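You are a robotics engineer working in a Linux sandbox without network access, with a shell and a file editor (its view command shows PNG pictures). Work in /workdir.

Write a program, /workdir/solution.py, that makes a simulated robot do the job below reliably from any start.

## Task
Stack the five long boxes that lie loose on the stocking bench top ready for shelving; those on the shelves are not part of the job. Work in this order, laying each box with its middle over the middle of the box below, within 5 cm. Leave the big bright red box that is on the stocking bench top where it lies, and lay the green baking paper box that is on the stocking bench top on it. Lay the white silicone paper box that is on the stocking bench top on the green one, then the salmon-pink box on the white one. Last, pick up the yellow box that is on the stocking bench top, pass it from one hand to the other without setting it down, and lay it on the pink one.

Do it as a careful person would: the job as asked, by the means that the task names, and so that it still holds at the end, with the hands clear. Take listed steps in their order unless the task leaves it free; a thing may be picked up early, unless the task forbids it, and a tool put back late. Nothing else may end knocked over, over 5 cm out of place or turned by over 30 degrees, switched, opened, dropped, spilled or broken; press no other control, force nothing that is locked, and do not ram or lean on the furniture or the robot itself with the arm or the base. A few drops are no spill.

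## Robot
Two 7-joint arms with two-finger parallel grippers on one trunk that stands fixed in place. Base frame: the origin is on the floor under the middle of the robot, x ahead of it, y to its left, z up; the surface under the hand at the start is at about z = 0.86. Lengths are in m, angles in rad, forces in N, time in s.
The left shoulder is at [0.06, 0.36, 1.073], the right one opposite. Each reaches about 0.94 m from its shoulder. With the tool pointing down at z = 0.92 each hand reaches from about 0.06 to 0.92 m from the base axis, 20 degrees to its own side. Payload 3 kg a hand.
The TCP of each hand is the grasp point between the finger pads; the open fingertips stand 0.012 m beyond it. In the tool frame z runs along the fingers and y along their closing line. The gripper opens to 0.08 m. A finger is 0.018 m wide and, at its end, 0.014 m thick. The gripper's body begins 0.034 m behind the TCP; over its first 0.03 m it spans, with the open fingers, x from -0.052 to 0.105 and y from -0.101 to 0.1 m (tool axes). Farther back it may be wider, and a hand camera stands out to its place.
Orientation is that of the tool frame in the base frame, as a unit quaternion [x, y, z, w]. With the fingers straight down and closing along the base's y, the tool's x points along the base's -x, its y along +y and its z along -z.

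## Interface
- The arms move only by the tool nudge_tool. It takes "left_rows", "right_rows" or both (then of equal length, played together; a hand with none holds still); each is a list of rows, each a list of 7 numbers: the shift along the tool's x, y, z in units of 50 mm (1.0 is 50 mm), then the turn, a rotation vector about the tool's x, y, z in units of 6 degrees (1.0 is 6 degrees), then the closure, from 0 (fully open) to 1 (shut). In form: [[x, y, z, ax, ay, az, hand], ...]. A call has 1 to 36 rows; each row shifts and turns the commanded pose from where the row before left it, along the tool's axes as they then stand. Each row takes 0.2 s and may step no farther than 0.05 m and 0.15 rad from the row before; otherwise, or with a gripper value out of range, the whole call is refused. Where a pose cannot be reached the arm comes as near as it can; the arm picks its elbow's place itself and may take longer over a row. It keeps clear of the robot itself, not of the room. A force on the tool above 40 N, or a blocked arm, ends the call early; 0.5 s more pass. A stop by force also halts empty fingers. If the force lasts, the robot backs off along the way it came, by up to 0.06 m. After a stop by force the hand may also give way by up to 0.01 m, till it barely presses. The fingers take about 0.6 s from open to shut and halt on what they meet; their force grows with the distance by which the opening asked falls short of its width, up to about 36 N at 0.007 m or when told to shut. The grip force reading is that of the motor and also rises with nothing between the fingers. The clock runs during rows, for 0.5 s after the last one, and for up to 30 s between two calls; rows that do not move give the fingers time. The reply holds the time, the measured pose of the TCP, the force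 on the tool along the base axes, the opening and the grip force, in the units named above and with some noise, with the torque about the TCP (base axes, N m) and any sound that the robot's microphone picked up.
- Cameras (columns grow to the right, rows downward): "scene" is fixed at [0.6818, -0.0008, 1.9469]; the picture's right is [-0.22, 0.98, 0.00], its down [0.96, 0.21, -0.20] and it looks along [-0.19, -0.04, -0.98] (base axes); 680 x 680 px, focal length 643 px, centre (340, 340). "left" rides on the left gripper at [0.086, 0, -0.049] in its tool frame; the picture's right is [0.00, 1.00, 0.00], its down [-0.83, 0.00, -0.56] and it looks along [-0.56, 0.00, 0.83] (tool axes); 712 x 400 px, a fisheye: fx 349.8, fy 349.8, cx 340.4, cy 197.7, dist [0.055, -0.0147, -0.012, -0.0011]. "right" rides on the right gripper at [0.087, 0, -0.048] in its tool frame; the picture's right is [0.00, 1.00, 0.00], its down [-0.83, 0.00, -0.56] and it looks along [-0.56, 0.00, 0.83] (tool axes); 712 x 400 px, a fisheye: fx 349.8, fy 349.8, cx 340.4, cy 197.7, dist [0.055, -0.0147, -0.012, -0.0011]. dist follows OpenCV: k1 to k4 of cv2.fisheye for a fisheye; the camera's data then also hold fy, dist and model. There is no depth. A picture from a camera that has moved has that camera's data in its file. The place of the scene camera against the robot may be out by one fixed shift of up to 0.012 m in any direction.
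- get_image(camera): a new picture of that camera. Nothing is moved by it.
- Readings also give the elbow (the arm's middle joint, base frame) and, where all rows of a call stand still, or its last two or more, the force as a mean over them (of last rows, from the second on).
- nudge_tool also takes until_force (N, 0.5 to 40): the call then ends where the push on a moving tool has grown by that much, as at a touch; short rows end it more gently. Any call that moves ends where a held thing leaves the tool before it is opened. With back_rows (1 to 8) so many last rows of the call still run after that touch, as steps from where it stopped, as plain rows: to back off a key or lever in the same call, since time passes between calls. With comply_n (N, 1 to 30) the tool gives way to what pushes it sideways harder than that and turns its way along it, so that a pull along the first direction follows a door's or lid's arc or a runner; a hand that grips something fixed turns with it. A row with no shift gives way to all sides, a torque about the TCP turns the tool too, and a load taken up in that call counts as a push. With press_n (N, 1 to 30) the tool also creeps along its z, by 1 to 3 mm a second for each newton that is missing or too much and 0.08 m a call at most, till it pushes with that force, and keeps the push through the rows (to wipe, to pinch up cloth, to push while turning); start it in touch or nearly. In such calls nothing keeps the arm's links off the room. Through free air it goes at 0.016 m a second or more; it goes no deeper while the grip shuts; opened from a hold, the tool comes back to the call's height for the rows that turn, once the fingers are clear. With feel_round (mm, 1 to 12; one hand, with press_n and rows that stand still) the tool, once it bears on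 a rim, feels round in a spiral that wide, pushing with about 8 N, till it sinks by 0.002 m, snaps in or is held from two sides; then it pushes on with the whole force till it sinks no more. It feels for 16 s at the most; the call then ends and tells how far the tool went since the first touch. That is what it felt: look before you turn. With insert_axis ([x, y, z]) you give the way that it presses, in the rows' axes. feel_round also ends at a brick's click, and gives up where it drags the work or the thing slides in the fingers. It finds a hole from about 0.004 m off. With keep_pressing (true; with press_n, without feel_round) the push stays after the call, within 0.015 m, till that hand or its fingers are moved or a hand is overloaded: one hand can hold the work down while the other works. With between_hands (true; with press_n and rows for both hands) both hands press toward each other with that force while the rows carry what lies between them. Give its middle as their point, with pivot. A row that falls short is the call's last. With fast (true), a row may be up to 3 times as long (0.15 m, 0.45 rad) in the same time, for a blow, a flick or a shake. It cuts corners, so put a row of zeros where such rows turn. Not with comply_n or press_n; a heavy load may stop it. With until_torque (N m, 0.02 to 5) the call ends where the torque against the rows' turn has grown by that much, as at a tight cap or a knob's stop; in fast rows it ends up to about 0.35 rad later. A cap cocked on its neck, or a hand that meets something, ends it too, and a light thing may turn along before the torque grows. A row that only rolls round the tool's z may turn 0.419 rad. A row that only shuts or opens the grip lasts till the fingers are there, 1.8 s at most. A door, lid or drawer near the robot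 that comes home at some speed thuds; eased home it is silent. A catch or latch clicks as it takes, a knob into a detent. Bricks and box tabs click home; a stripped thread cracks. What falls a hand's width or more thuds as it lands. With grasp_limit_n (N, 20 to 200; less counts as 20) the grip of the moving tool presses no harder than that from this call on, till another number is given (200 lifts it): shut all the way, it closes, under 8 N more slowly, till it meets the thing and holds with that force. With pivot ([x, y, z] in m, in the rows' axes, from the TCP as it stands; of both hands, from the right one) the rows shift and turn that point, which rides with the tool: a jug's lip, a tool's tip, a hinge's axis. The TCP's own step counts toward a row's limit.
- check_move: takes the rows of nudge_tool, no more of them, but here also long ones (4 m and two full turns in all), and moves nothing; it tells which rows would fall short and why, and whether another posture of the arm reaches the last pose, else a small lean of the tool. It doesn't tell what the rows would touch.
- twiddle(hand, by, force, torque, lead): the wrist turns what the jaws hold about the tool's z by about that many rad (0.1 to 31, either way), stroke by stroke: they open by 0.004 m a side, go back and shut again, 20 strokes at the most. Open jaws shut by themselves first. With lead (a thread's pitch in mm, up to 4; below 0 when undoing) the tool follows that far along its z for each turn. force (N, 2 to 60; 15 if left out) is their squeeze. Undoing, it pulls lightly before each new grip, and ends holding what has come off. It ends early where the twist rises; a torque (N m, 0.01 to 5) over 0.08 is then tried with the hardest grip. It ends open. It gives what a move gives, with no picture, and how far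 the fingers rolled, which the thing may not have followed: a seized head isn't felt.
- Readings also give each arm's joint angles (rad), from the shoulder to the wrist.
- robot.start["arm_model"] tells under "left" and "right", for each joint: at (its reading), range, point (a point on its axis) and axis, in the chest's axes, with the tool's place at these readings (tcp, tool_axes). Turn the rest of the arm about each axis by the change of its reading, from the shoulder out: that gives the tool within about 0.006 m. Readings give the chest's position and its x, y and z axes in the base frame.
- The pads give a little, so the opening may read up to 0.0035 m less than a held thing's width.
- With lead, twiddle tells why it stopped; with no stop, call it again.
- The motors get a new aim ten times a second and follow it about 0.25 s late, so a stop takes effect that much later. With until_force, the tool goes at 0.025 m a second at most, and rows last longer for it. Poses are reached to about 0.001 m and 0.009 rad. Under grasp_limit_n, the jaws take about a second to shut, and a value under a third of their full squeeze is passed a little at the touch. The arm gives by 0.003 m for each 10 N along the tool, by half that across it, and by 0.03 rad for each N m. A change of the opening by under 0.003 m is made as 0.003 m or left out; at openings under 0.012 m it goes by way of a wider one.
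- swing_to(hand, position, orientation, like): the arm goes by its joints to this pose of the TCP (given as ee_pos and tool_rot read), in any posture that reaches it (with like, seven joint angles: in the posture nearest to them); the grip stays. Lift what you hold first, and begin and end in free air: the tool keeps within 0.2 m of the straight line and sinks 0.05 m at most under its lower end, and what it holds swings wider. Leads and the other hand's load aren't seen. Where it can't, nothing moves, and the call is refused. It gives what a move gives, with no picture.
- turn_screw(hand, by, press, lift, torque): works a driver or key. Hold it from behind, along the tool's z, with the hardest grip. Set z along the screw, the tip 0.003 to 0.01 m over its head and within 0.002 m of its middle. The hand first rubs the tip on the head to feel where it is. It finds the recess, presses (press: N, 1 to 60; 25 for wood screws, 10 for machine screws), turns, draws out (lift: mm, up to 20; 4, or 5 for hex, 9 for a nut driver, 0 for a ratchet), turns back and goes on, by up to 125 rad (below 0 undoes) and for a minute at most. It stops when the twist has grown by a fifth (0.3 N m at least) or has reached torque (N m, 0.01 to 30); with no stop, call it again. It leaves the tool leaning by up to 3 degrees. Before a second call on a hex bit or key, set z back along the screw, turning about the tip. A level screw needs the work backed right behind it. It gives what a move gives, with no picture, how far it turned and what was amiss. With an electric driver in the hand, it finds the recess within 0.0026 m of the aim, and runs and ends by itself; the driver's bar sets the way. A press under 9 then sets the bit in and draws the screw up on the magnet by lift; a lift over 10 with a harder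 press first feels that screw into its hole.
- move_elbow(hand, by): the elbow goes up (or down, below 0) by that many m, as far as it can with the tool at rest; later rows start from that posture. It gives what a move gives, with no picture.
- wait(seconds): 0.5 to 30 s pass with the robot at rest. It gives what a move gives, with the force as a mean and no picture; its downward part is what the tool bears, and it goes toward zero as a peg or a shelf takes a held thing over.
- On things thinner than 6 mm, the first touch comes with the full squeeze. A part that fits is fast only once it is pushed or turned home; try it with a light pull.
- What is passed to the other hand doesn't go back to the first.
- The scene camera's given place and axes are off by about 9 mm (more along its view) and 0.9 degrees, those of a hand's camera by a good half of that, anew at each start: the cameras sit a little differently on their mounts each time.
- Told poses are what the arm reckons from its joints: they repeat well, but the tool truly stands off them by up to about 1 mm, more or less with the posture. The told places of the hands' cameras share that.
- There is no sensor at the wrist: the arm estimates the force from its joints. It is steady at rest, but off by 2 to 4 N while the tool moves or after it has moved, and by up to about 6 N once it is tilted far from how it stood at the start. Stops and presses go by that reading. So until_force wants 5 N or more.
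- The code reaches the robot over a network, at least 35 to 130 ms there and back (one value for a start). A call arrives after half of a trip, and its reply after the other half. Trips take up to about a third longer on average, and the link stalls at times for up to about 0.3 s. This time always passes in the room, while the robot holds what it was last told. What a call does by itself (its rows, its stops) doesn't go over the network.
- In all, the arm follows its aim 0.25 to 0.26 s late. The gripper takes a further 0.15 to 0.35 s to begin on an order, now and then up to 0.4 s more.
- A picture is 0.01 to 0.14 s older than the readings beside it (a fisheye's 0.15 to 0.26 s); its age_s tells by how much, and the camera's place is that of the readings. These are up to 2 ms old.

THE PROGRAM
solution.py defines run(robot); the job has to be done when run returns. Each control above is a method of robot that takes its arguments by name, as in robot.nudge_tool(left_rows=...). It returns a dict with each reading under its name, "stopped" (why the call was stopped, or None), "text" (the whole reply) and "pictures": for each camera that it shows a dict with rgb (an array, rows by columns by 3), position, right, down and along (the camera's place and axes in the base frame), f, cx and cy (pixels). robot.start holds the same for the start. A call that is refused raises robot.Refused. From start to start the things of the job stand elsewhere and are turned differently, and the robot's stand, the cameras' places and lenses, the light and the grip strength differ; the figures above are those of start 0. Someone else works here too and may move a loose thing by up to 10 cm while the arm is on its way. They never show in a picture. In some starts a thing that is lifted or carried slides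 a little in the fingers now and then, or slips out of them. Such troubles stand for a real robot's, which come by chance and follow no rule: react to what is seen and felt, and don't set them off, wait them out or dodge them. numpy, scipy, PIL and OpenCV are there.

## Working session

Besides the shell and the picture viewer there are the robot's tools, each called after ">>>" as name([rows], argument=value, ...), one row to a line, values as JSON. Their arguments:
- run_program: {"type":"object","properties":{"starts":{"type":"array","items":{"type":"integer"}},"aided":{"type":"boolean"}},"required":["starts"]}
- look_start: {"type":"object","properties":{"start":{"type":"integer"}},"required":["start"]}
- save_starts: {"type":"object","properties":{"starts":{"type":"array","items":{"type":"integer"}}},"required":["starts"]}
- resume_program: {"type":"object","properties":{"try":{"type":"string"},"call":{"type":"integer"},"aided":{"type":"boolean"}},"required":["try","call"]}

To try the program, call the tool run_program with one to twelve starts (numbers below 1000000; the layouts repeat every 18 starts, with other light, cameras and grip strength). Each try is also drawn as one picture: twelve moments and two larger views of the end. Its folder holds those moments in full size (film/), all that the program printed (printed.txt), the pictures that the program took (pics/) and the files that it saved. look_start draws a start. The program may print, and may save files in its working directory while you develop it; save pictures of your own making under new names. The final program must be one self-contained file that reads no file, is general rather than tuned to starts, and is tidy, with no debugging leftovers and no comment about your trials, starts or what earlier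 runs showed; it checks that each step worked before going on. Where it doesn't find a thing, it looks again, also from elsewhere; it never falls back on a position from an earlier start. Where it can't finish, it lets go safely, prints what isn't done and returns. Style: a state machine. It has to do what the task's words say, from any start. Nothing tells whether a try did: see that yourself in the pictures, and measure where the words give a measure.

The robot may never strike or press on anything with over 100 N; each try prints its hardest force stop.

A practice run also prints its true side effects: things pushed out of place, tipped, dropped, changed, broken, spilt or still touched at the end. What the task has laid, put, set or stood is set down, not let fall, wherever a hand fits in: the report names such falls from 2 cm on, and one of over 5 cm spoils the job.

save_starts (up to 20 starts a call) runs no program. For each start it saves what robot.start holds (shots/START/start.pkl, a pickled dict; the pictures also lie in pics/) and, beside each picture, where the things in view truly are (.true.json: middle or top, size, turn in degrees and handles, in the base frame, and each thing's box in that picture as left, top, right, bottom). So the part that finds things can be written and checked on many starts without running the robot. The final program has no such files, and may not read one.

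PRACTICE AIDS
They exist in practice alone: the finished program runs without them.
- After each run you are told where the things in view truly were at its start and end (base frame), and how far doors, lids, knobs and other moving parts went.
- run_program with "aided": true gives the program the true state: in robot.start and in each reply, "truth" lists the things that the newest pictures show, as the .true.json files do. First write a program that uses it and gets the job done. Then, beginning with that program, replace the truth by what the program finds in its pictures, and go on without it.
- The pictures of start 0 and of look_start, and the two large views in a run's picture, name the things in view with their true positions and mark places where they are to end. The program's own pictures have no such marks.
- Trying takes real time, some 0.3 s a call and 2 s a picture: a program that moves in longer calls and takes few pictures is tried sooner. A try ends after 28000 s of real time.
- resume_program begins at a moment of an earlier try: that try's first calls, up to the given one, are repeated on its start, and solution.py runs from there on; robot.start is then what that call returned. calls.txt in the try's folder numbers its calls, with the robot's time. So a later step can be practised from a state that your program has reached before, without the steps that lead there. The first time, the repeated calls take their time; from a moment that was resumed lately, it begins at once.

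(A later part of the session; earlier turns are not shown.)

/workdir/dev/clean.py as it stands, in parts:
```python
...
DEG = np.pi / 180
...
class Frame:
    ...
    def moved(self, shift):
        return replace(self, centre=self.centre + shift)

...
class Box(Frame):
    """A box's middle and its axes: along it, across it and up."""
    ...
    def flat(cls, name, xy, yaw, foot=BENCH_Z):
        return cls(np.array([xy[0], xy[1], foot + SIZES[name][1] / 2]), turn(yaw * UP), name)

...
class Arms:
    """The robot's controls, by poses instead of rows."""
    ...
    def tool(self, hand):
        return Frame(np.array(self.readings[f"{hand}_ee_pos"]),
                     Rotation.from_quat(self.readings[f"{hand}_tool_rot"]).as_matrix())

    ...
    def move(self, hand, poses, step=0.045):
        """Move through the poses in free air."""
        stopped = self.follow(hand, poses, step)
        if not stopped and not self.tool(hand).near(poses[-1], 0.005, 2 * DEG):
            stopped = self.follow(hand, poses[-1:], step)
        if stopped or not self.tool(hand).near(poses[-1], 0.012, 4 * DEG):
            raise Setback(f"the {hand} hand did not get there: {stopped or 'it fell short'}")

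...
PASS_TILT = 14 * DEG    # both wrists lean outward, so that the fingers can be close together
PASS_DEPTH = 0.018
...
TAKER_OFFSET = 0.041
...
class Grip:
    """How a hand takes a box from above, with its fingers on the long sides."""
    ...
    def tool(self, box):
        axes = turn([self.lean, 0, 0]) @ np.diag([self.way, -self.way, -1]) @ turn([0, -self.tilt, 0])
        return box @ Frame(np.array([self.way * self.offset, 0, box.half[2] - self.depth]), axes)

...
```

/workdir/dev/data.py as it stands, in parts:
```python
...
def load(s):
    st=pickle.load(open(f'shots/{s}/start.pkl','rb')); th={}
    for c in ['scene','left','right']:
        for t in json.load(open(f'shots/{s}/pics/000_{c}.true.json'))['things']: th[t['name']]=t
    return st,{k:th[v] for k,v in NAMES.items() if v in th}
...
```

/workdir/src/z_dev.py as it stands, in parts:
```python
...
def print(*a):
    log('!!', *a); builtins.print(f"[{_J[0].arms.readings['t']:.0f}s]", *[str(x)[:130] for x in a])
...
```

```bash
cd /workdir; cat > /tmp/a.py <<'E'
import pickle,glob
for d in sorted(glob.glob('runs/01[1-5]_*'),key=lambda d:(d[5:8],int(d.split('start')[1]))):
    try: calls=pickle.load(open(d+'/calls.pkl','rb'))
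    except Exception: continue
    out=[]; prev=None
    for i,(k,kw,r) in enumerate(calls):
        if k!='nudge_tool': continue
        both=all(r[h+'_grasp_force']>6 for h in('left','right'))
        for h in('left','right'):
            if h+'_rows' in kw and len(kw[h+'_rows'])==2 and kw[h+'_rows'][0][6]==1:
                o='left' if h=='right' else 'right'
                s=f"{h[0]}{r[h+'_gripper_width']*1000:.1f}/{r[h+'_grasp_force']:.0f}/{r['t']-prev['t']:.1f}s"
                if both: s=f"[{o[0]} {prev[o+'_gripper_width']*1000:.1f}/{prev[o+'_grasp_force']:.0f}->{r[o+'_gripper_width']*1000:.1f}/{r[o+'_grasp_force']:.0f} +{s}]"
                out.append(s)
        prev=r
    print(d[5:],' '.join(out)[:260])
E
python3 /tmp/a.py
```

```text
011_start0 r49.0/18/2.6s r56.7/17/2.2s r49.0/17/2.7s l53.9/17/2.2s r53.9/18/2.4s l49.0/18/2.6s [l 49.0/18->47.6/18 +r47.6/18/3.1s]
011_start1 r56.9/20/2.6s r49.0/20/3.2s l54.1/20/2.6s r53.9/20/2.5s l49.0/21/3.0s [l 49.0/21->48.9/20 +r48.9/17/3.2s]
011_start2 r57.0/18/1.9s r49.2/17/2.4s l54.0/18/2.3s l49.2/18/2.3s [l 49.2/17->48.9/17 +r48.9/18/2.3s]
011_start3 r49.0/18/2.4s r56.8/18/1.9s r49.0/18/2.1s l53.9/18/2.1s r53.8/18/2.0s l49.1/18/2.2s [l 49.0/18->48.8/17 +r48.8/18/2.6s]
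011_start4 r56.6/21/1.9s r49.0/21/1.9s r53.8/21/1.9s l49.0/21/2.2s [l 49.0/21->48.8/20 +r48.8/21/2.1s]
011_start5 r56.8/18/2.2s r48.8/17/2.4s r53.8/18/2.0s l48.8/17/2.2s [l 49.2/18->48.8/16 +r48.8/18/2.3s]
012_start6 r56.7/18/2.2s r49.0/17/2.5s r58.4/18/2.2s l49.3/18/2.7s [l 49.0/18->48.6/17 +r48.6/17/3.2s]
012_start7 r48.8/16/2.7s r56.8/16/2.5s r48.8/16/2.7s r53.8/17/2.7s l49.2/16/2.7s [l 49.2/18->48.8/16 +r48.8/16/2.7s] r48.8/16/2.7s r48.8/16/2.7s r48.8/18/2.0s r48.8/16/2.7s r48.8/16/2.6s r48.8/17/2.8s r48.8/16/2.7s r48.8/16/2.7s r48.8/17/2.7s r48.8/16/2.7s r48.8/16/2.7s 
012_start8 r56.8/19/1.9s r50.2/20/2.0s l53.7/20/2.0s l49.0/20/2.1s [l 49.0/19->48.8/20 +r49.0/19/2.0s]
012_start9 r56.7/20/2.0s r48.8/19/2.4s r55.1/18/2.0s l49.0/19/2.2s [l 49.0/19->47.7/18 +r47.7/17/2.8s]
012_start10 r57.0/18/2.0s r48.8/18/2.3s l53.6/18/2.1s r48.8/18/2.3s [r 48.8/19->48.8/18 +l48.8/19/2.4s]
012_start11 r57.1/19/1.9s
012_start12 r57.1/18/2.1s r49.0/19/2.3s r54.2/18/2.3s l49.0/18/2.5s [l 49.0/18->49.0/18 +r49.0/19/2.6s]
012_start13 r56.8/18/2.6s r49.0/21/2.5s l53.8/20/2.4s l49.0/20/2.8s [l 49.0/21->49.0/20 +r49.0/17/3.1s]
012_start14 r57.1/17/2.5s r50.7/18/2.4s l54.7/18/2.2s r54.1/19/2.3s l49.3/18/2.6s l49.3/18/2.5s l49.3/18/2.5s [l 49.0/17->49.0/19 +r49.0/18/3.1s]
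012_start15 r50.3/20/2.2s r56.6/19/2.2s r56.4/20/2.0s r56.3/20/2.2s r56.1/20/2.0s r56.1/20/2.0s r56.0/20/2.2s r56.0/20/2.0s r56.0/20/2.2s r55.9/20/2.2s r55.9/20/2.0s r55.9/20/2.2s r56.0/20/2.0s r55.9/20/2.2s r55.9/20/2.2s r55.9/20/2.2s r55.9/20/2.3s r55.7/19/2.0s r55.7/20
012_start16 l57.0/18/2.0s r49.2/20/2.4s l54.0/20/2.0s l49.2/20/2.4s [l 49.2/20->48.9/20 +r48.9/20/2.4s]
012_start17 r56.8/18/2.2s r49.0/17/2.4s l54.1/18/2.0s l49.1/17/2.2s [l 49.0/17->49.0/17 +r49.0/18/2.4s]
014_start2 r57.0/18/1.9s r49.2/17/2.3s l54.0/18/2.4s l49.2/18/2.3s [l 49.2/17->48.9/17 +r48.9/18/2.3s]
014_start7 r48.8/16/2.7s r56.8/15/2.5s r48.8/16/2.7s r53.8/16/2.7s l48.8/16/2.7s [l 48.8/16->48.8/16 +r48.8/18/2.4s]
014_start10 r57.0/18/2.0s r48.8/18/2.3s r48.8/18/2.2s l54.0/17/2.0s l48.8/18/2.4s [l 48.8/18->48.8/18 +r48.8/18/2.4s]
014_start11 r57.1/19/2.0s l49.2/19/2.2s l54.0/19/2.0s r49.2/19/2.4s [r 49.2/18->49.0/18 +l49.0/19/2.4s]
014_start14 r57.1/17/2.5s r50.7/18/2.4s r49.0/19/2.6s l54.1/18/2.4s r54.1/18/2.5s r54.1/18/2.5s l49.3/19/2.6s [l 49.3/18->49.0/18 +r49.0/19/2.5s]
014_start15 r50.3/20/2.2s r56.6/19/2.0s r48.9/20/2.6s r53.8/20/2.0s l48.9/20/2.4s [l 48.9/20->48.7/19 +r48.7/19/2.4s] r48.9/20/2.6s r48.9/19/2.4s
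015_start18 r48.8/20/2.2s r48.8/19/2.4s r57.0/18/2.0s r57.0/18/2.0s r48.8/20/2.1s l53.6/20/2.0s r53.6/20/2.0s r57.3/20/2.2s l48.8/19/2.4s [l 48.8/19->47.4/18 +r47.4/18/2.7s]
015_start19 r57.0/19/2.3s r49.0/20/2.5s l53.9/20/2.5s r53.9/18/1.8s r53.9/19/2.3s l49.0/20/2.4s [l 49.0/20->49.0/19 +r49.0/20/2.7s]
015_start21 r48.8/19/2.2s r57.0/19/2.0s r48.8/20/2.1s
015_start23 r57.0/17/2.2s r49.1/18/2.6s r53.9/18/2.4s l49.3/18/2.4s [l 49.3/18->49.1/17 +r49.1/19/2.4s] r49.1/19/2.6s
015_start24 r56.8/18/2.0s r48.8/19/2.3s r57.8/19/2.2s l48.5/18/2.4s [l 48.5/17->45.9/18 +r45.9/18/2.9s] r73.9/0/0.7s r45.9/18/2.6s r45.9/18/2.6s r45.9/18/2.6s
015_start26 l56.8/20/2.6s r50.4/20/2.8s l53.9/20/2.8s l49.0/20/3.0s [l 49.0/20->48.9/20 +r49.0/17/3.2s]
```

```bash
cd /workdir; cat > solution.py <<'E'
def run(robot):
    def go(hand, opening, n=2, **kw):
        r = robot.nudge_tool(**{hand+'_rows': [[0, 0, 0, 0, 0, 0, 1 - opening / 80]] * n}, grasp_limit_n=20, **kw)
        print(hand[0], opening, r['t'], 'L', r['left_gripper_width'], r['left_grasp_force'], 'R', r['right_gripper_width'], r['right_grasp_force'], r['right_contact_force'], r['left_ft_torque'][2], r.get('heard'))
    for o in (51, 50, 49.6, 49.2, 48.8, 48.4, 48, 47, 0):
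        go('right', 56)
        go('right', o, 5)
    go('right', 0, 10)
E
```

```text
(no output)
```

>>> resume_program(try="015_start24", call=84, aided=true)

```text
start 24: the program ran to its end; ended at 173 s after 19 calls; force stops 0; side effects: bench box broken; bench box is still touched; picture: runs/017_start24/film.png
truly, at the start (base frame, m): baking paper box middle [0.437, -0.3, 0.889], turned 86.0 degrees; zip bag box middle [0.643, -0.29, 0.891], turned -90.0 degrees; silicone paper box middle [0.81, -0.329, 0.885], turned -105.0 degrees; kitchen foil box middle [0.755, 0.08, 0.888], turned -90.0 degrees; cling film box middle [0.531, 0.171, 0.885], turned -73.0 degrees
truly, at the end (base frame, m): baking paper box middle [0.644, -0.29, 0.95], turned 90.0 degrees; zip bag box middle [0.643, -0.29, 0.891], turned -90.0 degrees; silicone paper box middle [0.645, -0.291, 1.004], turned -90.0 degrees; kitchen foil box middle [0.644, -0.291, 1.057], turned -90.0 degrees; cling film box middle [0.53, 0.161, 0.954], turned -90.0 degrees; delivery note middle [0.71, 0.27, 0.86], turned -94.0 degrees; ink pad middle [0.52, 0.4, 0.868], turned -90.0 degrees; rubber stamp middle [0.83, 0.265, 0.899], turned -82.0 degrees; sponge middle [0.52, 0.55, 0.876]; front carton flap middle [0.894, 0.055, 1.007], turned to 128.0 degrees (shut 0.0, open 150.0); handle bag roll middle [0.952, 0.057, 0.89], turned -90.0 degrees
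truly, parts that move: front carton flap turns from 0 (shut) to 150 (open) degrees: 128 at the start, 128 to 128 on the way, 128 at the end; clear key slides from 0 (shut) to 4 (open) mm: -0 at the start, -0 to -0 on the way, -0 at the end; print key slides from 0 (shut) to 4 (open) mm: -0 at the start, -0 to -0 on the way, -0 at the end; station power switch turns from -12 (shut) to 12 (open) degrees: 12 at the start, 12 to 12 on the way, 12 at the end
r 56 141.2 L 0.0485 17.9 R 0.0558 0.0 [0.4, -1.5, 2.3] 0.09 None
r 51 143.0 L 0.0485 18.2 R 0.0508 0.1 [0.5, -1.3, 2.4] 0.09 None
r 56 144.4 L 0.0485 17.8 R 0.0558 0.0 [0.3, -1.3, 2.3] 0.09 None
r 50 146.4 L 0.0485 17.7 R 0.0498 0.0 [0.3, -1.3, 2.3] 0.1 None
r 56 147.7 L 0.0485 17.8 R 0.0558 0.1 [0.5, -1.3, 2.3] 0.1 None
r 49.6 149.7 L 0.0485 17.4 R 0.0498 0.2 [0.4, -1.4, 2.3] 0.1 None
r 56 151.1 L 0.0485 17.4 R 0.0558 0.1 [0.4, -1.3, 2.4] 0.1 None
r 49.2 153.1 L 0.0485 17.8 R 0.0488 0.0 [0.5, -1.3, 2.3] 0.11 None
r 56 154.3 L 0.0485 18.4 R 0.0558 0.0 [0.3, -1.3, 2.5] 0.11 None
r 48.8 156.3 L 0.0485 17.9 R 0.0498 0.0 [0.3, -1.3, 2.4] 0.11 None
r 56 157.8 L 0.0485 17.4 R 0.0558 0.0 [0.4, -1.4, 2.3] 0.1 None
r 48.4 159.6 L 0.0485 17.8 R 0.0498 0.0 [0.5, -1.4, 1.8] 0.1 None
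r 56 160.8 L 0.0485 17.8 R 0.0558 0.1 [0.3, -1.6, 2.1] 0.12 None
r 48 163.5 L 0.0455 16.4 R 0.0455 23.4 [1.5, -1.8, 1.0] 0.15 crack
r 56 164.7 L 0.0449 17.4 R 0.0561 0.1 [1.3, -1.3, -0.1] 0.11 None
r 47 166.5 L 0.0449 17.3 R 0.0469 0.0 [1.2, -1.3, -0.2] 0.11 None
r 56 168.0 L 0.0449 17.1 R 0.0561 0.1 [1.4, -1.5, -0.2] 0.11 None
r 0 170.4 L 0.0449 16.6 R 0.0449 18.5 [0.7, -1.8, -0.3] 0.16 None
r 0 173.0 L 0.0449 16.5 R 0.0449 18.6 [0.8, -1.8, -0.2] 0.14 None
```

```bash
cd /workdir; cat src/[a-e]_*.py > dev/clean.py; cat dev/clean.py - > solution.py <<'E'

def run(robot):
    robot.start.setdefault("arm_model", None)
    arms = Arms(robot)
    def go(hand, opening, n=2, **kw):
        r = arms.readings = robot.nudge_tool(**{hand+'_rows': [[0, 0, 0, 0, 0, 0, 1 - opening / 80]] * n}, grasp_limit_n=20, **kw)
        arms.closure[hand] = 1 - opening / 80
        if not opening: print(hand[0], opening, r['t'], 'L', r['left_gripper_width'], r['left_grasp_force'], 'R', r['right_gripper_width'], r['right_grasp_force'], r.get('heard'))
    box = Box.flat('yellow', (0.532, 0.171), 107 * DEG)
    L = arms.tool('left')
    for i in range(3):
        go('left', 0); go('left', 80)
    arms.move('left', [L.moved([0, 0.03, 0.1])])
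    R = Grip(-1, TAKER_OFFSET, PASS_DEPTH, 0.08, PASS_TILT).tool(box)
    arms.move('right', [R.moved([0, -0.3, 0.25]), R.moved([0, -0.05, 0.1]), R.moved([0, 0, 0.04]), R], 0.02)
    for i in range(4):
        go('right', 0); go('right', 80)
    arms.move('left', [L.moved([0, 0.02, 0.04]), L], 0.02)
    go('right', 0); go('left', 0); go('left', 0, 10); go('right', 80); go('right', 0); go('right', 0, 10)
E
```

```text
(no output)
```

>>> resume_program(try="015_start24", call=74, aided=true)

```text
start 24: the program ran to its end; ended at 179 s after 24 calls; force stops 0; side effects: bench box broken; bench box is still touched; picture: runs/018_start24/film.png
truly, at the start (base frame, m): baking paper box middle [0.437, -0.3, 0.889], turned 86.0 degrees; zip bag box middle [0.643, -0.29, 0.891], turned -90.0 degrees; silicone paper box middle [0.81, -0.329, 0.885], turned -105.0 degrees; kitchen foil box middle [0.755, 0.08, 0.888], turned -90.0 degrees; cling film box middle [0.531, 0.171, 0.885], turned -73.0 degrees
truly, at the end (base frame, m): baking paper box middle [0.644, -0.29, 0.95], turned 90.0 degrees; zip bag box middle [0.643, -0.29, 0.891], turned -90.0 degrees; silicone paper box middle [0.645, -0.291, 1.004], turned -90.0 degrees; kitchen foil box middle [0.644, -0.291, 1.057], turned -90.0 degrees; cling film box middle [0.531, 0.171, 0.885], turned -73.0 degrees; ink pad middle [0.52, 0.4, 0.868], turned -90.0 degrees; delivery note middle [0.71, 0.27, 0.86], turned -94.0 degrees; top bench drawer middle [0.631, 0.352, 0.728], slid to 0.0 (shut 0.0, open 0.4); rubber stamp middle [0.83, 0.265, 0.899], turned -82.0 degrees; sponge middle [0.52, 0.55, 0.876]; front carton flap middle [0.894, 0.055, 1.007], turned to 128.0 degrees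 (shut 0.0, open 150.0); clear key middle [0.893, 0.354, 0.901], slid to -0.0 (shut 0.0, open 0.004); handle bag roll middle [0.952, 0.057, 0.89], turned -90.0 degrees; middle bench drawer middle [0.614, 0.352, 0.509], slid to 0.0 (shut 0.0, open 0.4); kitchen scale tare button middle [0.81, 0.519, 0.879], slid to -0.0 (shut 0.0, open 0.002); print key middle [0.893, 0.412, 0.901], slid to -0.0 (shut 0.0, open 0.004)
truly, parts that move: right cupboard door turns from 0 (shut) to 105 (open) degrees: 0 at the start, 0 to 0 on the way, 0 at the end; right carton flap turns from 0 (shut) to 150 (open) degrees: 112 at the start, 112 to 112 on the way, 112 at the end; front carton flap turns from 0 (shut) to 150 (open) degrees: 128 at the start, 128 to 128 on the way, 128 at the end; left carton flap turns from 0 (shut) to 150 (open) degrees: 108 at the start, 108 to 108 on the way, 108 at the end; clear key slides from 0 (shut) to 4 (open) mm: -0 at the start, -0 to -0 on the way, -0 at the end; top bench drawer slides from 0 (shut) to 400 (open) mm: 0 at the start, 0 to 0 on the way, 0 at the end; print key slides from 0 (shut) to 4 (open) mm: -0 at the start, -0 to -0 on the way, -0 at the end; station power switch turns from -12 (shut) to 12 (open) degrees: 12 at the start, 12 to 12 on the way, 12 at the end
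l 0 124.5 L 0.0485 17.9 R 0.0799 0.0 None
l 0 128.2 L 0.0485 18.1 R 0.0799 0.1 None
l 0 132.0 L 0.0482 18.1 R 0.0799 0.1 None
r 0 148.5 L 0.0799 0.1 R 0.0482 18.7 None
r 0 152.3 L 0.0799 0.1 R 0.0482 18.6 None
r 0 156.2 L 0.0799 0.1 R 0.0482 18.8 None
r 0 160.0 L 0.0799 0.1 R 0.0482 18.4 None
r 0 166.3 L 0.0799 0.1 R 0.0482 18.0 None
l 0 169.0 L 0.0469 18.5 R 0.0465 17.6 None
l 0 171.7 L 0.0459 17.8 R 0.0459 16.4 crack
r 0 175.9 L 0.0455 16.9 R 0.0455 17.9 None
r 0 178.5 L 0.0455 17.3 R 0.0455 17.9 None
```

```bash
cd /workdir; cat dev/clean.py - > solution.py <<'E'

def run(robot):
    robot.start.setdefault("arm_model", None)
    arms = Arms(robot)
    def go(hand, opening, n=2, **kw):
        r = arms.readings = robot.nudge_tool(**{hand+'_rows': [[0, 0, 0, 0, 0, 0, 1 - opening / 80]] * n}, grasp_limit_n=20, **kw)
        arms.closure[hand] = 1 - opening / 80
        if not opening: print(hand[0], opening, r['t'], 'L', r['left_gripper_width'], r['left_grasp_force'], 'R', r['right_gripper_width'], r['right_grasp_force'], r.get('heard'))
    box = Box.flat('yellow', (0.532, 0.171), 107 * DEG)
    go('left', 0)
    for k, off in enumerate((0.14, 0.09, 0.06)):
        print('offset', off)
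        R = Grip(-1, off, PASS_DEPTH, 0.08, PASS_TILT).tool(box)
        arms.move('right', ([] if k else [R.moved([0, -0.3, 0.25]), R.moved([0, -0.05, 0.1])]) + [R.moved([0, 0, 0.04]), R], 0.02)
        go('right', 0, 1)
        for i in range(3): go('right', 0, 1)
        go('right', 0, 15)
        go('right', 80)
E
```

```text
(no output)
```

>>> resume_program(try="015_start24", call=74, aided=false)

```text
start 24: the program crashed; ended at 131 s after 2 calls; force stops 1, the hardest at 50 N; side effects: bench box is still touched; foil spare is still touched; picture: runs/019_start24/film.png
truly, at the start (base frame, m): baking paper box middle [0.437, -0.3, 0.889], turned 86.0 degrees; zip bag box middle [0.643, -0.29, 0.891], turned -90.0 degrees; silicone paper box middle [0.81, -0.329, 0.885], turned -105.0 degrees; kitchen foil box middle [0.755, 0.08, 0.888], turned -90.0 degrees; cling film box middle [0.531, 0.171, 0.885], turned -73.0 degrees
truly, at the end (base frame, m): baking paper box middle [0.644, -0.29, 0.95], turned 89.0 degrees; zip bag box middle [0.643, -0.29, 0.891], turned -90.0 degrees; silicone paper box middle [0.646, -0.249, 1.003], turned -92.0 degrees; kitchen foil box middle [0.645, -0.245, 1.055], turned -93.0 degrees; cling film box middle [0.531, 0.171, 0.885], turned -73.0 degrees; ink pad middle [0.52, 0.4, 0.868], turned -90.0 degrees; delivery note middle [0.71, 0.27, 0.86], turned -94.0 degrees; rubber stamp middle [0.83, 0.265, 0.899], turned -82.0 degrees; sponge middle [0.52, 0.55, 0.876]; front carton flap middle [0.894, 0.055, 1.007], turned to 128.0 degrees (shut 0.0, open 150.0); right carton flap middle [1.005, -0.119, 1.01], turned to 112.0 degrees (shut 0.0, open 150.0)
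truly, parts that move: top bench drawer slides from 0 (shut) to 400 (open) mm: 0 at the start, 0 to 0 on the way, 0 at the end; middle bench drawer slides from 0 (shut) to 400 (open) mm: 0 at the start, 0 to 0 on the way, 0 at the end; front carton flap turns from 0 (shut) to 150 (open) degrees: 128 at the start, 128 to 128 on the way, 128 at the end; right carton flap turns from 0 (shut) to 150 (open) degrees: 112 at the start, 112 to 112 on the way, 112 at the end
l 0 124.5 L 0.0485 17.9 R 0.0799 0.0 None
offset 0.14
Traceback (most recent call last):
  File "solution.py", line 1665, in run
    arms.move('right', ([] if k else [R.moved([0, -0.3, 0.25]), R.moved([0, -0.05, 0.1])]) + [R.moved([0, 0, 0.04]), R], 0.02)
    ~~~~~~~~~^^^^^^^^^^^^^^^^^^^^^^^^^^^^^^^^^^^^^^^^^^^^^^^^^^^^^^^^^^^^^^^^^^^^^^^^^^^^^^^^^^^^^^^^^^^^^^^^^^^^^^^^^^^^^^^^^
  File "solution.py", line 760, in move
    raise Setback(f"the {hand} hand did not get there: {stopped or 'it fell short'}")
<run_path>.Setback: the right hand did not get there: stopped in row 30 (right hand): the force on the tool passed its limit at 50 N (the readings are from after the stop); the commanded pose is now the measured one
```

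```bash
cd /workdir; sed -i 's/\[R.moved(\[0, -0.3, 0.25\]), R.moved(\[0, -0.05, 0.1\])\]/[R.moved([-0.15, -0.25, 0.3]), R.moved([-0.05, 0, 0.25]), R.moved([0, 0, 0.1])]/' solution.py; tail -8 solution.py
```

```text
    for k, off in enumerate((0.14, 0.09, 0.06)):
        print('offset', off)
        R = Grip(-1, off, PASS_DEPTH, 0.08, PASS_TILT).tool(box)
        arms.move('right', ([] if k else [R.moved([-0.15, -0.25, 0.3]), R.moved([-0.05, 0, 0.25]), R.moved([0, 0, 0.1])]) + [R.moved([0, 0, 0.04]), R], 0.02)
        go('right', 0, 1)
        for i in range(3): go('right', 0, 1)
        go('right', 0, 15)
        go('right', 80)
```

>>> resume_program(try="015_start24", call=74, aided=false)

```text
start 24: the program ran to its end; ended at 171 s after 23 calls; force stops 0; side effects: bench box broken; bench box is still touched; picture: runs/020_start24/film.png
truly, at the start (base frame, m): baking paper box middle [0.437, -0.3, 0.889], turned 86.0 degrees; zip bag box middle [0.643, -0.29, 0.891], turned -90.0 degrees; silicone paper box middle [0.81, -0.329, 0.885], turned -105.0 degrees; kitchen foil box middle [0.755, 0.08, 0.888], turned -90.0 degrees; cling film box middle [0.531, 0.171, 0.885], turned -73.0 degrees
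truly, at the end (base frame, m): baking paper box middle [0.644, -0.29, 0.95], turned 90.0 degrees; zip bag box middle [0.643, -0.29, 0.891], turned -90.0 degrees; silicone paper box middle [0.645, -0.291, 1.004], turned -90.0 degrees; kitchen foil box middle [0.644, -0.291, 1.057], turned -90.0 degrees; cling film box middle [0.532, 0.171, 0.885], turned -73.0 degrees; ink pad middle [0.52, 0.4, 0.868], turned -90.0 degrees; delivery note middle [0.71, 0.27, 0.86], turned -94.0 degrees; rubber stamp middle [0.83, 0.265, 0.899], turned -82.0 degrees; sponge middle [0.52, 0.55, 0.876]; front carton flap middle [0.894, 0.055, 1.007], turned to 128.0 degrees (shut 0.0, open 150.0); clear key middle [0.893, 0.354, 0.901], slid to -0.0 (shut 0.0, open 0.004); handle bag roll middle [0.952, 0.057, 0.89], turned -90.0 degrees; print key middle [0.893, 0.412, 0.901], slid to -0.0 (shut 0.0, open 0.004); handle bag roll middle [0.979, 0.057, 0.935], turned -90.0 degrees
truly, parts that move: top bench drawer slides from 0 (shut) to 400 (open) mm: 0 at the start, 0 to 0 on the way, 0 at the end; middle bench drawer slides from 0 (shut) to 400 (open) mm: 0 at the start, 0 to 0 on the way, 0 at the end; front carton flap turns from 0 (shut) to 150 (open) degrees: 128 at the start, 128 to 128 on the way, 128 at the end; clear key slides from 0 (shut) to 4 (open) mm: -0 at the start, -0 to -0 on the way, -0 at the end; print key slides from 0 (shut) to 4 (open) mm: -0 at the start, -0 to -0 on the way, -0 at the end
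l 0 124.5 L 0.0485 17.9 R 0.0799 0.0 None
offset 0.14
r 0 138.4 L 0.0465 16.8 R 0.0465 16.7 None
r 0 139.7 L 0.0459 17.8 R 0.0459 16.0 crack
r 0 140.5 L 0.0459 18.1 R 0.0459 17.0 None
r 0 141.3 L 0.0459 17.4 R 0.0459 16.2 None
r 0 144.9 L 0.0459 17.8 R 0.0459 16.8 None
offset 0.09
r 0 151.0 L 0.0455 17.3 R 0.0455 17.9 None
r 0 151.8 L 0.0455 16.9 R 0.0455 17.5 None
r 0 152.6 L 0.0455 17.3 R 0.0455 17.6 None
r 0 153.5 L 0.0455 17.4 R 0.0455 17.5 None
r 0 157.1 L 0.0455 16.9 R 0.0455 17.7 None
offset 0.06
r 0 163.5 L 0.0455 16.6 R 0.0455 18.2 None
r 0 164.3 L 0.0455 16.5 R 0.0455 18.5 None
r 0 165.2 L 0.0455 16.4 R 0.0455 18.2 None
r 0 166.0 L 0.0455 16.7 R 0.0455 18.2 None
r 0 169.6 L 0.0455 16.8 R 0.0455 18.2 None
```

```bash
cd /workdir; cat > solution.py <<'E'
def run(robot):
    def show(tag, r):
        print(tag, r['t'], 'L', r['left_gripper_width'], r['left_grasp_force'], 'R', r['right_gripper_width'], r['right_grasp_force'], r.get('heard'))
    r = robot.nudge_tool(right_rows=[[0, 0, 0.01, 0, 0, 0, 1.0]], grasp_limit_n=20); show('shut', r)
    c = robot.check_move(right_rows=[[0, 0, 0.01, 0, 0, 0, 1.0]]); print(list(c))
    for i in range(25):
        if r['right_grasp_force'] > 8: break
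        r = robot.get_image(camera='left'); show('poll', r)
    r = robot.nudge_tool(left_rows=[[0, 0, 0.002, 0, 0, 0, 0.0]], grasp_limit_n=20); show('open', r)
    for i in range(3):
        r = robot.wait(seconds=0.5); show('wait', r)
    print([t for t in r['truth'] if t['name'] == 'cling film box'])
E
```

```text
(no output)
```

>>> resume_program(try="015_start24", call=84, aided=true)

```text
start 24: the program ran to its end; ended at 147 s after 6 calls; force stops 0; side effects: bench box is still touched; picture: runs/021_start24/film.png
truly, at the start (base frame, m): baking paper box middle [0.437, -0.3, 0.889], turned 86.0 degrees; zip bag box middle [0.643, -0.29, 0.891], turned -90.0 degrees; silicone paper box middle [0.81, -0.329, 0.885], turned -105.0 degrees; kitchen foil box middle [0.755, 0.08, 0.888], turned -90.0 degrees; cling film box middle [0.531, 0.171, 0.885], turned -73.0 degrees
truly, at the end (base frame, m): baking paper box middle [0.644, -0.29, 0.95], turned 90.0 degrees; zip bag box middle [0.643, -0.29, 0.891], turned -90.0 degrees; silicone paper box middle [0.645, -0.291, 1.004], turned -90.0 degrees; kitchen foil box middle [0.644, -0.291, 1.057], turned -90.0 degrees; cling film box middle [0.53, 0.161, 0.954], turned -90.0 degrees; delivery note middle [0.71, 0.27, 0.86], turned -94.0 degrees; ink pad middle [0.52, 0.4, 0.868], turned -90.0 degrees; rubber stamp middle [0.83, 0.265, 0.899], turned -82.0 degrees; sponge middle [0.52, 0.55, 0.876]; front carton flap middle [0.894, 0.055, 1.007], turned to 128.0 degrees (shut 0.0, open 150.0); handle bag roll middle [0.952, 0.057, 0.89], turned -90.0 degrees
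truly, parts that move: front carton flap turns from 0 (shut) to 150 (open) degrees: 128 at the start, 128 to 128 on the way, 128 at the end; clear key slides from 0 (shut) to 4 (open) mm: -0 at the start, -0 to -0 on the way, -0 at the end; print key slides from 0 (shut) to 4 (open) mm: -0 at the start, -0 to -0 on the way, -0 at the end; station power switch turns from -12 (shut) to 12 (open) degrees: 12 at the start, 12 to 12 on the way, 12 at the end
shut 141.9 L 0.0465 16.6 R 0.0465 17.1 None
['stopped', 'text', 'every row is in reach', 'truth', 'pictures']
open 143.3 L 0.0799 0.1 R 0.0459 17.9 None
wait 144.4 L 0.0799 0.1 R 0.0459 18.3 None
wait 145.5 L 0.0799 0.1 R 0.0459 18.2 None
wait 146.6 L 0.0799 0.0 R 0.0459 18.7 None
[{'name': 'cling film box', 'centre': [0.53, 0.161, 0.954], 'size': [0.315, 0.05, 0.05], 'yaw': -90.0, 'tilt': 0, 'foot_top_z': [0.929, 0.979]}]
```

```bash
cd /workdir; cat > solution.py <<'E'
def run(robot):
    def show(tag, r):
        print(tag, r['t'], 'L', r['left_gripper_width'], r['left_grasp_force'], 'R', r['right_gripper_width'], r['right_grasp_force'], r.get('heard'))
    def rows(*spec): return [[0, 0, z, 0, 0, 0, 1 - o / 80] for z, o in spec]
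    for tag, spec in (('still', [(0, 80)]), ('60 still', [(0, 60)]), ('80 still', [(0, 80)]), ('60 up2', [(-0.04, 60)]), ('80 dn2', [(0.04, 80)]),
                      ('60 up8', [(-0.16, 60)]), ('80 dn8', [(0.16, 80)]), ('60 up2 dn2', [(-0.04, 60), (0.04, 60)]), ('80 still', [(0, 80)]), ('up4', [(-0.08, 80)]), ('shut dn4', [(0.08, 0)])):
        r = robot.nudge_tool(right_rows=rows(*spec)); show(tag, r)
    for i in range(15):
        if r['right_grasp_force'] > 8: break
        r = robot.get_image(camera='left'); show('poll', r)
    r = robot.nudge_tool(left_rows=[[0, 0, 0, 0, 0, 0, 0.0]], grasp_limit_n=20); show('open', r)
    r = robot.wait(seconds=0.5); show('wait', r)
E
```

```text
(no output)
```

>>> resume_program(try="015_start24", call=84, aided=false)

```text
start 24: the program crashed; ended at 153 s after 12 calls; force stops 0; side effects: bench box broken; bench box is still touched; picture: runs/022_start24/film.png
truly, at the start (base frame, m): baking paper box middle [0.437, -0.3, 0.889], turned 86.0 degrees; zip bag box middle [0.643, -0.29, 0.891], turned -90.0 degrees; silicone paper box middle [0.81, -0.329, 0.885], turned -105.0 degrees; kitchen foil box middle [0.755, 0.08, 0.888], turned -90.0 degrees; cling film box middle [0.531, 0.171, 0.885], turned -73.0 degrees
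truly, at the end (base frame, m): baking paper box middle [0.644, -0.29, 0.95], turned 90.0 degrees; zip bag box middle [0.643, -0.29, 0.891], turned -90.0 degrees; silicone paper box middle [0.645, -0.291, 1.004], turned -90.0 degrees; kitchen foil box middle [0.644, -0.291, 1.057], turned -90.0 degrees; cling film box middle [0.53, 0.161, 0.955], turned -90.0 degrees; delivery note middle [0.71, 0.27, 0.86], turned -94.0 degrees; ink pad middle [0.52, 0.4, 0.868], turned -90.0 degrees; rubber stamp middle [0.83, 0.265, 0.899], turned -82.0 degrees; sponge middle [0.52, 0.55, 0.876]; front carton flap middle [0.894, 0.055, 1.007], turned to 128.0 degrees (shut 0.0, open 150.0); handle bag roll middle [0.952, 0.057, 0.89], turned -90.0 degrees
truly, parts that move: front carton flap turns from 0 (shut) to 150 (open) degrees: 128 at the start, 128 to 128 on the way, 128 at the end; clear key slides from 0 (shut) to 4 (open) mm: -0 at the start, -0 to -0 on the way, -0 at the end; print key slides from 0 (shut) to 4 (open) mm: -0 at the start, -0 to -0 on the way, -0 at the end; station power switch turns from -12 (shut) to 12 (open) degrees: 12 at the start, 12 to 12 on the way, 12 at the end
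still 140.2 L 0.0485 17.9 R 0.0799 0.0 None
60 still 141.6 L 0.0485 18.2 R 0.062 0.1 None
80 still 142.8 L 0.0485 17.8 R 0.0799 0.0 None
60 up2 144.1 L 0.0485 17.3 R 0.062 0.1 None
80 dn2 145.5 L 0.0485 17.9 R 0.0799 0.2 None
60 up8 146.8 L 0.0485 17.4 R 0.0617 0.2 None
80 dn8 148.1 L 0.0485 17.4 R 0.0799 0.0 None
60 up2 dn2 149.1 L 0.0485 17.8 R 0.0597 0.0 None
80 still 150.3 L 0.0485 18.4 R 0.0799 0.0 None
up4 151.2 L 0.0485 17.7 R 0.0799 0.0 None
shut dn4 152.5 L 0.0485 18.0 R 0.0558 0.1 None
Traceback (most recent call last):
  File "solution.py", line 10, in run
    r = robot.get_image(camera='left'); show('poll', r)
                                        ~~~~^^^^^^^^^^^
  File "solution.py", line 3, in show
    print(tag, r['t'], 'L', r['left_gripper_width'], r['left_grasp_force'], 'R', r['right_gripper_width'], r['right_grasp_force'], r.get('heard'))
               ~^^^^^
KeyError: 't'
```

```bash
cd /workdir; cat > solution.py <<'E'
def run(robot):
    def show(tag, r):
        print(tag, r['t'], 'L', r['left_gripper_width'], r['left_grasp_force'], 'R', r['right_gripper_width'], r['right_grasp_force'], r.get('heard'))
    def rows(*spec): return [[0, 0, z, 0, 0, 0, 1 - o / 80] for z, o in spec]
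    r = robot.nudge_tool(right_rows=rows((-0.04, 55), (0, 55)), grasp_limit_n=20); show('pre', r)
    r = robot.nudge_tool(right_rows=rows((0.02, 0), (0.02, 0))); show('shut', r)
    for i in range(3):
        if r['right_grasp_force'] > 8: break
        r = robot.nudge_tool(right_rows=rows((0.0, 0))); show('poll', r)
    r = robot.nudge_tool(left_rows=[[0, 0, 0, 0, 0, 0, 0.0]]); show('open', r)
    r = robot.wait(seconds=0.5); show('wait', r)
    r = robot.wait(seconds=2); show('wait', r)
E
```

```text
(no output)
```

>>> resume_program(try="015_start24", call=84, aided=false)

```text
start 24: the program ran to its end; ended at 147 s after 5 calls; force stops 0; side effects: bench box broken; bench box is still touched; picture: runs/023_start24/film.png
truly, at the start (base frame, m): baking paper box middle [0.437, -0.3, 0.889], turned 86.0 degrees; zip bag box middle [0.643, -0.29, 0.891], turned -90.0 degrees; silicone paper box middle [0.81, -0.329, 0.885], turned -105.0 degrees; kitchen foil box middle [0.755, 0.08, 0.888], turned -90.0 degrees; cling film box middle [0.531, 0.171, 0.885], turned -73.0 degrees
truly, at the end (base frame, m): baking paper box middle [0.644, -0.29, 0.95], turned 90.0 degrees; zip bag box middle [0.643, -0.29, 0.891], turned -90.0 degrees; silicone paper box middle [0.645, -0.291, 1.004], turned -90.0 degrees; kitchen foil box middle [0.644, -0.291, 1.057], turned -90.0 degrees; cling film box middle [0.53, 0.161, 0.952], turned -90.0 degrees; delivery note middle [0.71, 0.27, 0.86], turned -94.0 degrees; ink pad middle [0.52, 0.4, 0.868], turned -90.0 degrees; rubber stamp middle [0.83, 0.265, 0.899], turned -82.0 degrees; sponge middle [0.52, 0.55, 0.876]; front carton flap middle [0.894, 0.055, 1.007], turned to 128.0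 degrees (shut 0.0, open 150.0); handle bag roll middle [0.952, 0.057, 0.89], turned -90.0 degrees; station power switch middle [0.933, 0.381, 0.901], turned to 12.0 degrees (shut -12.0, open 12.0)
truly, parts that move: front carton flap turns from 0 (shut) to 150 (open) degrees: 128 at the start, 128 to 128 on the way, 128 at the end; clear key slides from 0 (shut) to 4 (open) mm: -0 at the start, -0 to -0 on the way, -0 at the end; print key slides from 0 (shut) to 4 (open) mm: -0 at the start, -0 to -0 on the way, -0 at the end; station power switch turns from -12 (shut) to 12 (open) degrees: 12 at the start, 12 to 12 on the way, 12 at the end
pre 140.4 L 0.0485 18.0 R 0.062 0.0 None
shut 142.2 L 0.0459 17.7 R 0.0459 17.9 None
open 143.4 L 0.0799 0.0 R 0.0459 18.1 crack
wait 144.5 L 0.0799 0.0 R 0.0459 18.2 None
wait 147.2 L 0.0799 0.1 R 0.0459 18.4 None
```

```bash
cd /workdir; cat > solution.py <<'E'
def run(robot):
    def show(tag, r):
        print(tag, r['t'], 'L', r['left_gripper_width'], r['left_grasp_force'], 'R', r['right_gripper_width'], r['right_grasp_force'], r.get('heard'))
    def rows(*spec): return [[0, 0, z, 0, 0, 0, 1 - o / 80] for z, o in spec]
    r = robot.nudge_tool(right_rows=rows((-0.04, 80), (0, 80)), grasp_limit_n=20); show('up', r)
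    r = robot.nudge_tool(right_rows=rows((0, 58), (0, 58)), grasp_limit_n=20); show('pre', r)
    r = robot.nudge_tool(right_rows=rows((0.04, 0), (0.0, 0)), grasp_limit_n=20); show('shut', r)
    for i in range(3):
        if r['right_grasp_force'] > 8: break
        r = robot.nudge_tool(right_rows=rows((0.0, 0))); show('poll', r)
    r = robot.nudge_tool(left_rows=[[0, 0, 0, 0, 0, 0, 0.0]]); show('open', r)
    r = robot.wait(seconds=0.5); show('wait', r)
    r = robot.wait(seconds=2); show('wait', r)
E
```

```text
(no output)
```

>>> resume_program(try="015_start24", call=84, aided=false)

```text
start 24: the program ran to its end; ended at 149 s after 6 calls; force stops 0; side effects: bench box is still touched; picture: runs/024_start24/film.png
truly, at the start (base frame, m): baking paper box middle [0.437, -0.3, 0.889], turned 86.0 degrees; zip bag box middle [0.643, -0.29, 0.891], turned -90.0 degrees; silicone paper box middle [0.81, -0.329, 0.885], turned -105.0 degrees; kitchen foil box middle [0.755, 0.08, 0.888], turned -90.0 degrees; cling film box middle [0.531, 0.171, 0.885], turned -73.0 degrees
truly, at the end (base frame, m): baking paper box middle [0.644, -0.29, 0.95], turned 90.0 degrees; zip bag box middle [0.643, -0.29, 0.891], turned -90.0 degrees; silicone paper box middle [0.645, -0.291, 1.004], turned -90.0 degrees; kitchen foil box middle [0.644, -0.291, 1.057], turned -90.0 degrees; cling film box middle [0.53, 0.161, 0.955], turned -90.0 degrees; delivery note middle [0.71, 0.27, 0.86], turned -94.0 degrees; ink pad middle [0.52, 0.4, 0.868], turned -90.0 degrees; rubber stamp middle [0.83, 0.265, 0.899], turned -82.0 degrees; sponge middle [0.52, 0.55, 0.876]; front carton flap middle [0.894, 0.055, 1.007], turned to 128.0 degrees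 (shut 0.0, open 150.0); handle bag roll middle [0.952, 0.057, 0.89], turned -90.0 degrees
truly, parts that move: front carton flap turns from 0 (shut) to 150 (open) degrees: 128 at the start, 128 to 128 on the way, 128 at the end; clear key slides from 0 (shut) to 4 (open) mm: -0 at the start, -0 to -0 on the way, -0 at the end; print key slides from 0 (shut) to 4 (open) mm: -0 at the start, -0 to -0 on the way, -0 at the end; station power switch turns from -12 (shut) to 12 (open) degrees: 12 at the start, 12 to 12 on the way, 12 at the end
up 140.4 L 0.0485 18.0 R 0.0799 0.0 None
pre 142.0 L 0.0485 18.2 R 0.0578 0.1 None
shut 143.7 L 0.0465 17.0 R 0.0465 17.1 None
open 144.9 L 0.0799 0.1 R 0.0465 17.1 None
wait 146.0 L 0.0799 0.0 R 0.0465 17.1 None
wait 148.6 L 0.0799 0.1 R 0.0465 17.1 None
```

```bash
cd /workdir; sed -i "s/rows((0.04, 0), (0.0, 0)), grasp_limit_n=20)/rows((0.06, 0), (0.0, 0)))/; s/rows((-0.04, 80)/rows((-0.06, 80)/" solution.py; grep -n "'shut'" solution.py
```

```text
7:    r = robot.nudge_tool(right_rows=rows((0.06, 0), (0.0, 0))); show('shut', r)
```

>>> resume_program(try="015_start24", call=84, aided=false)

```text
start 24: the program ran to its end; ended at 149 s after 6 calls; force stops 0; side effects: bench box is still touched; picture: runs/025_start24/film.png
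truly, at the start (base frame, m): baking paper box middle [0.437, -0.3, 0.889], turned 86.0 degrees; zip bag box middle [0.643, -0.29, 0.891], turned -90.0 degrees; silicone paper box middle [0.81, -0.329, 0.885], turned -105.0 degrees; kitchen foil box middle [0.755, 0.08, 0.888], turned -90.0 degrees; cling film box middle [0.531, 0.171, 0.885], turned -73.0 degrees
truly, at the end (base frame, m): baking paper box middle [0.644, -0.29, 0.95], turned 90.0 degrees; zip bag box middle [0.643, -0.29, 0.891], turned -90.0 degrees; silicone paper box middle [0.645, -0.291, 1.004], turned -90.0 degrees; kitchen foil box middle [0.644, -0.291, 1.057], turned -90.0 degrees; cling film box middle [0.53, 0.161, 0.954], turned -90.0 degrees; delivery note middle [0.71, 0.27, 0.86], turned -94.0 degrees; ink pad middle [0.52, 0.4, 0.868], turned -90.0 degrees; rubber stamp middle [0.83, 0.265, 0.899], turned -82.0 degrees; sponge middle [0.52, 0.55, 0.876]; front carton flap middle [0.894, 0.055, 1.007], turned to 128.0 degrees (shut 0.0, open 150.0); handle bag roll middle [0.952, 0.057, 0.89], turned -90.0 degrees
truly, parts that move: front carton flap turns from 0 (shut) to 150 (open) degrees: 128 at the start, 128 to 128 on the way, 128 at the end; clear key slides from 0 (shut) to 4 (open) mm: -0 at the start, -0 to -0 on the way, -0 at the end; print key slides from 0 (shut) to 4 (open) mm: -0 at the start, -0 to -0 on the way, -0 at the end; station power switch turns from -12 (shut) to 12 (open) degrees: 12 at the start, 12 to 12 on the way, 12 at the end
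up 140.4 L 0.0485 18.0 R 0.0799 0.0 None
pre 142.0 L 0.0485 18.2 R 0.0578 0.1 None
shut 143.8 L 0.0465 16.7 R 0.0465 16.4 None
open 145.0 L 0.0799 0.0 R 0.0465 17.0 None
wait 146.1 L 0.0799 0.0 R 0.0465 17.0 None
wait 148.7 L 0.0799 0.1 R 0.0465 17.0 None
```

```bash
cd /workdir; cat > solution.py <<'E'
def run(robot):
    def show(tag, r):
        print(tag, r['t'], 'L', r['left_gripper_width'], r['left_grasp_force'], 'R', r['right_gripper_width'], r['right_grasp_force'], r.get('heard'), r['stopped'])
    def rows(*spec): return [[0, 0, z, 0, 0, 0, 1 - o / 80] for z, o in spec]
    r = robot.nudge_tool(right_rows=rows((0, 58), (0, 58)), grasp_limit_n=20); show('pre', r)
    r = robot.nudge_tool(right_rows=rows((0, 0), (0, 0)), left_rows=rows((0, 0), (0, 80)), grasp_limit_n=20); show('swap', r)
    r = robot.wait(seconds=0.5); show('wait', r)
    r = robot.wait(seconds=2); show('wait', r)
E
```

```text
(no output)
```

>>> resume_program(try="015_start24", call=84, aided=false)

```text
start 24: the program ran to its end; ended at 147 s after 4 calls; force stops 0; side effects: bench box is still touched; picture: runs/026_start24/film.png
truly, at the start (base frame, m): baking paper box middle [0.437, -0.3, 0.889], turned 86.0 degrees; zip bag box middle [0.643, -0.29, 0.891], turned -90.0 degrees; silicone paper box middle [0.81, -0.329, 0.885], turned -105.0 degrees; kitchen foil box middle [0.755, 0.08, 0.888], turned -90.0 degrees; cling film box middle [0.531, 0.171, 0.885], turned -73.0 degrees
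truly, at the end (base frame, m): baking paper box middle [0.644, -0.29, 0.95], turned 90.0 degrees; zip bag box middle [0.643, -0.29, 0.891], turned -90.0 degrees; silicone paper box middle [0.645, -0.291, 1.004], turned -90.0 degrees; kitchen foil box middle [0.644, -0.291, 1.057], turned -90.0 degrees; cling film box middle [0.53, 0.161, 0.955], turned -90.0 degrees; delivery note middle [0.71, 0.27, 0.86], turned -94.0 degrees; ink pad middle [0.52, 0.4, 0.868], turned -90.0 degrees; rubber stamp middle [0.83, 0.265, 0.899], turned -82.0 degrees; sponge middle [0.52, 0.55, 0.876]; front carton flap middle [0.894, 0.055, 1.007], turned to 128.0 degrees (shut 0.0, open 150.0); handle bag roll middle [0.952, 0.057, 0.89], turned -90.0 degrees
truly, parts that move: front carton flap turns from 0 (shut) to 150 (open) degrees: 128 at the start, 128 to 128 on the way, 128 at the end; clear key slides from 0 (shut) to 4 (open) mm: -0 at the start, -0 to -0 on the way, -0 at the end; print key slides from 0 (shut) to 4 (open) mm: -0 at the start, -0 to -0 on the way, -0 at the end; station power switch turns from -12 (shut) to 12 (open) degrees: 12 at the start, 12 to 12 on the way, 12 at the end
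pre 141.0 L 0.0485 17.9 R 0.0578 0.0 None None
swap 143.6 L 0.0799 0.1 R 0.0475 17.1 None None
wait 144.7 L 0.0799 0.0 R 0.0475 17.0 None None
wait 147.3 L 0.0799 0.1 R 0.0475 17.3 None None
```

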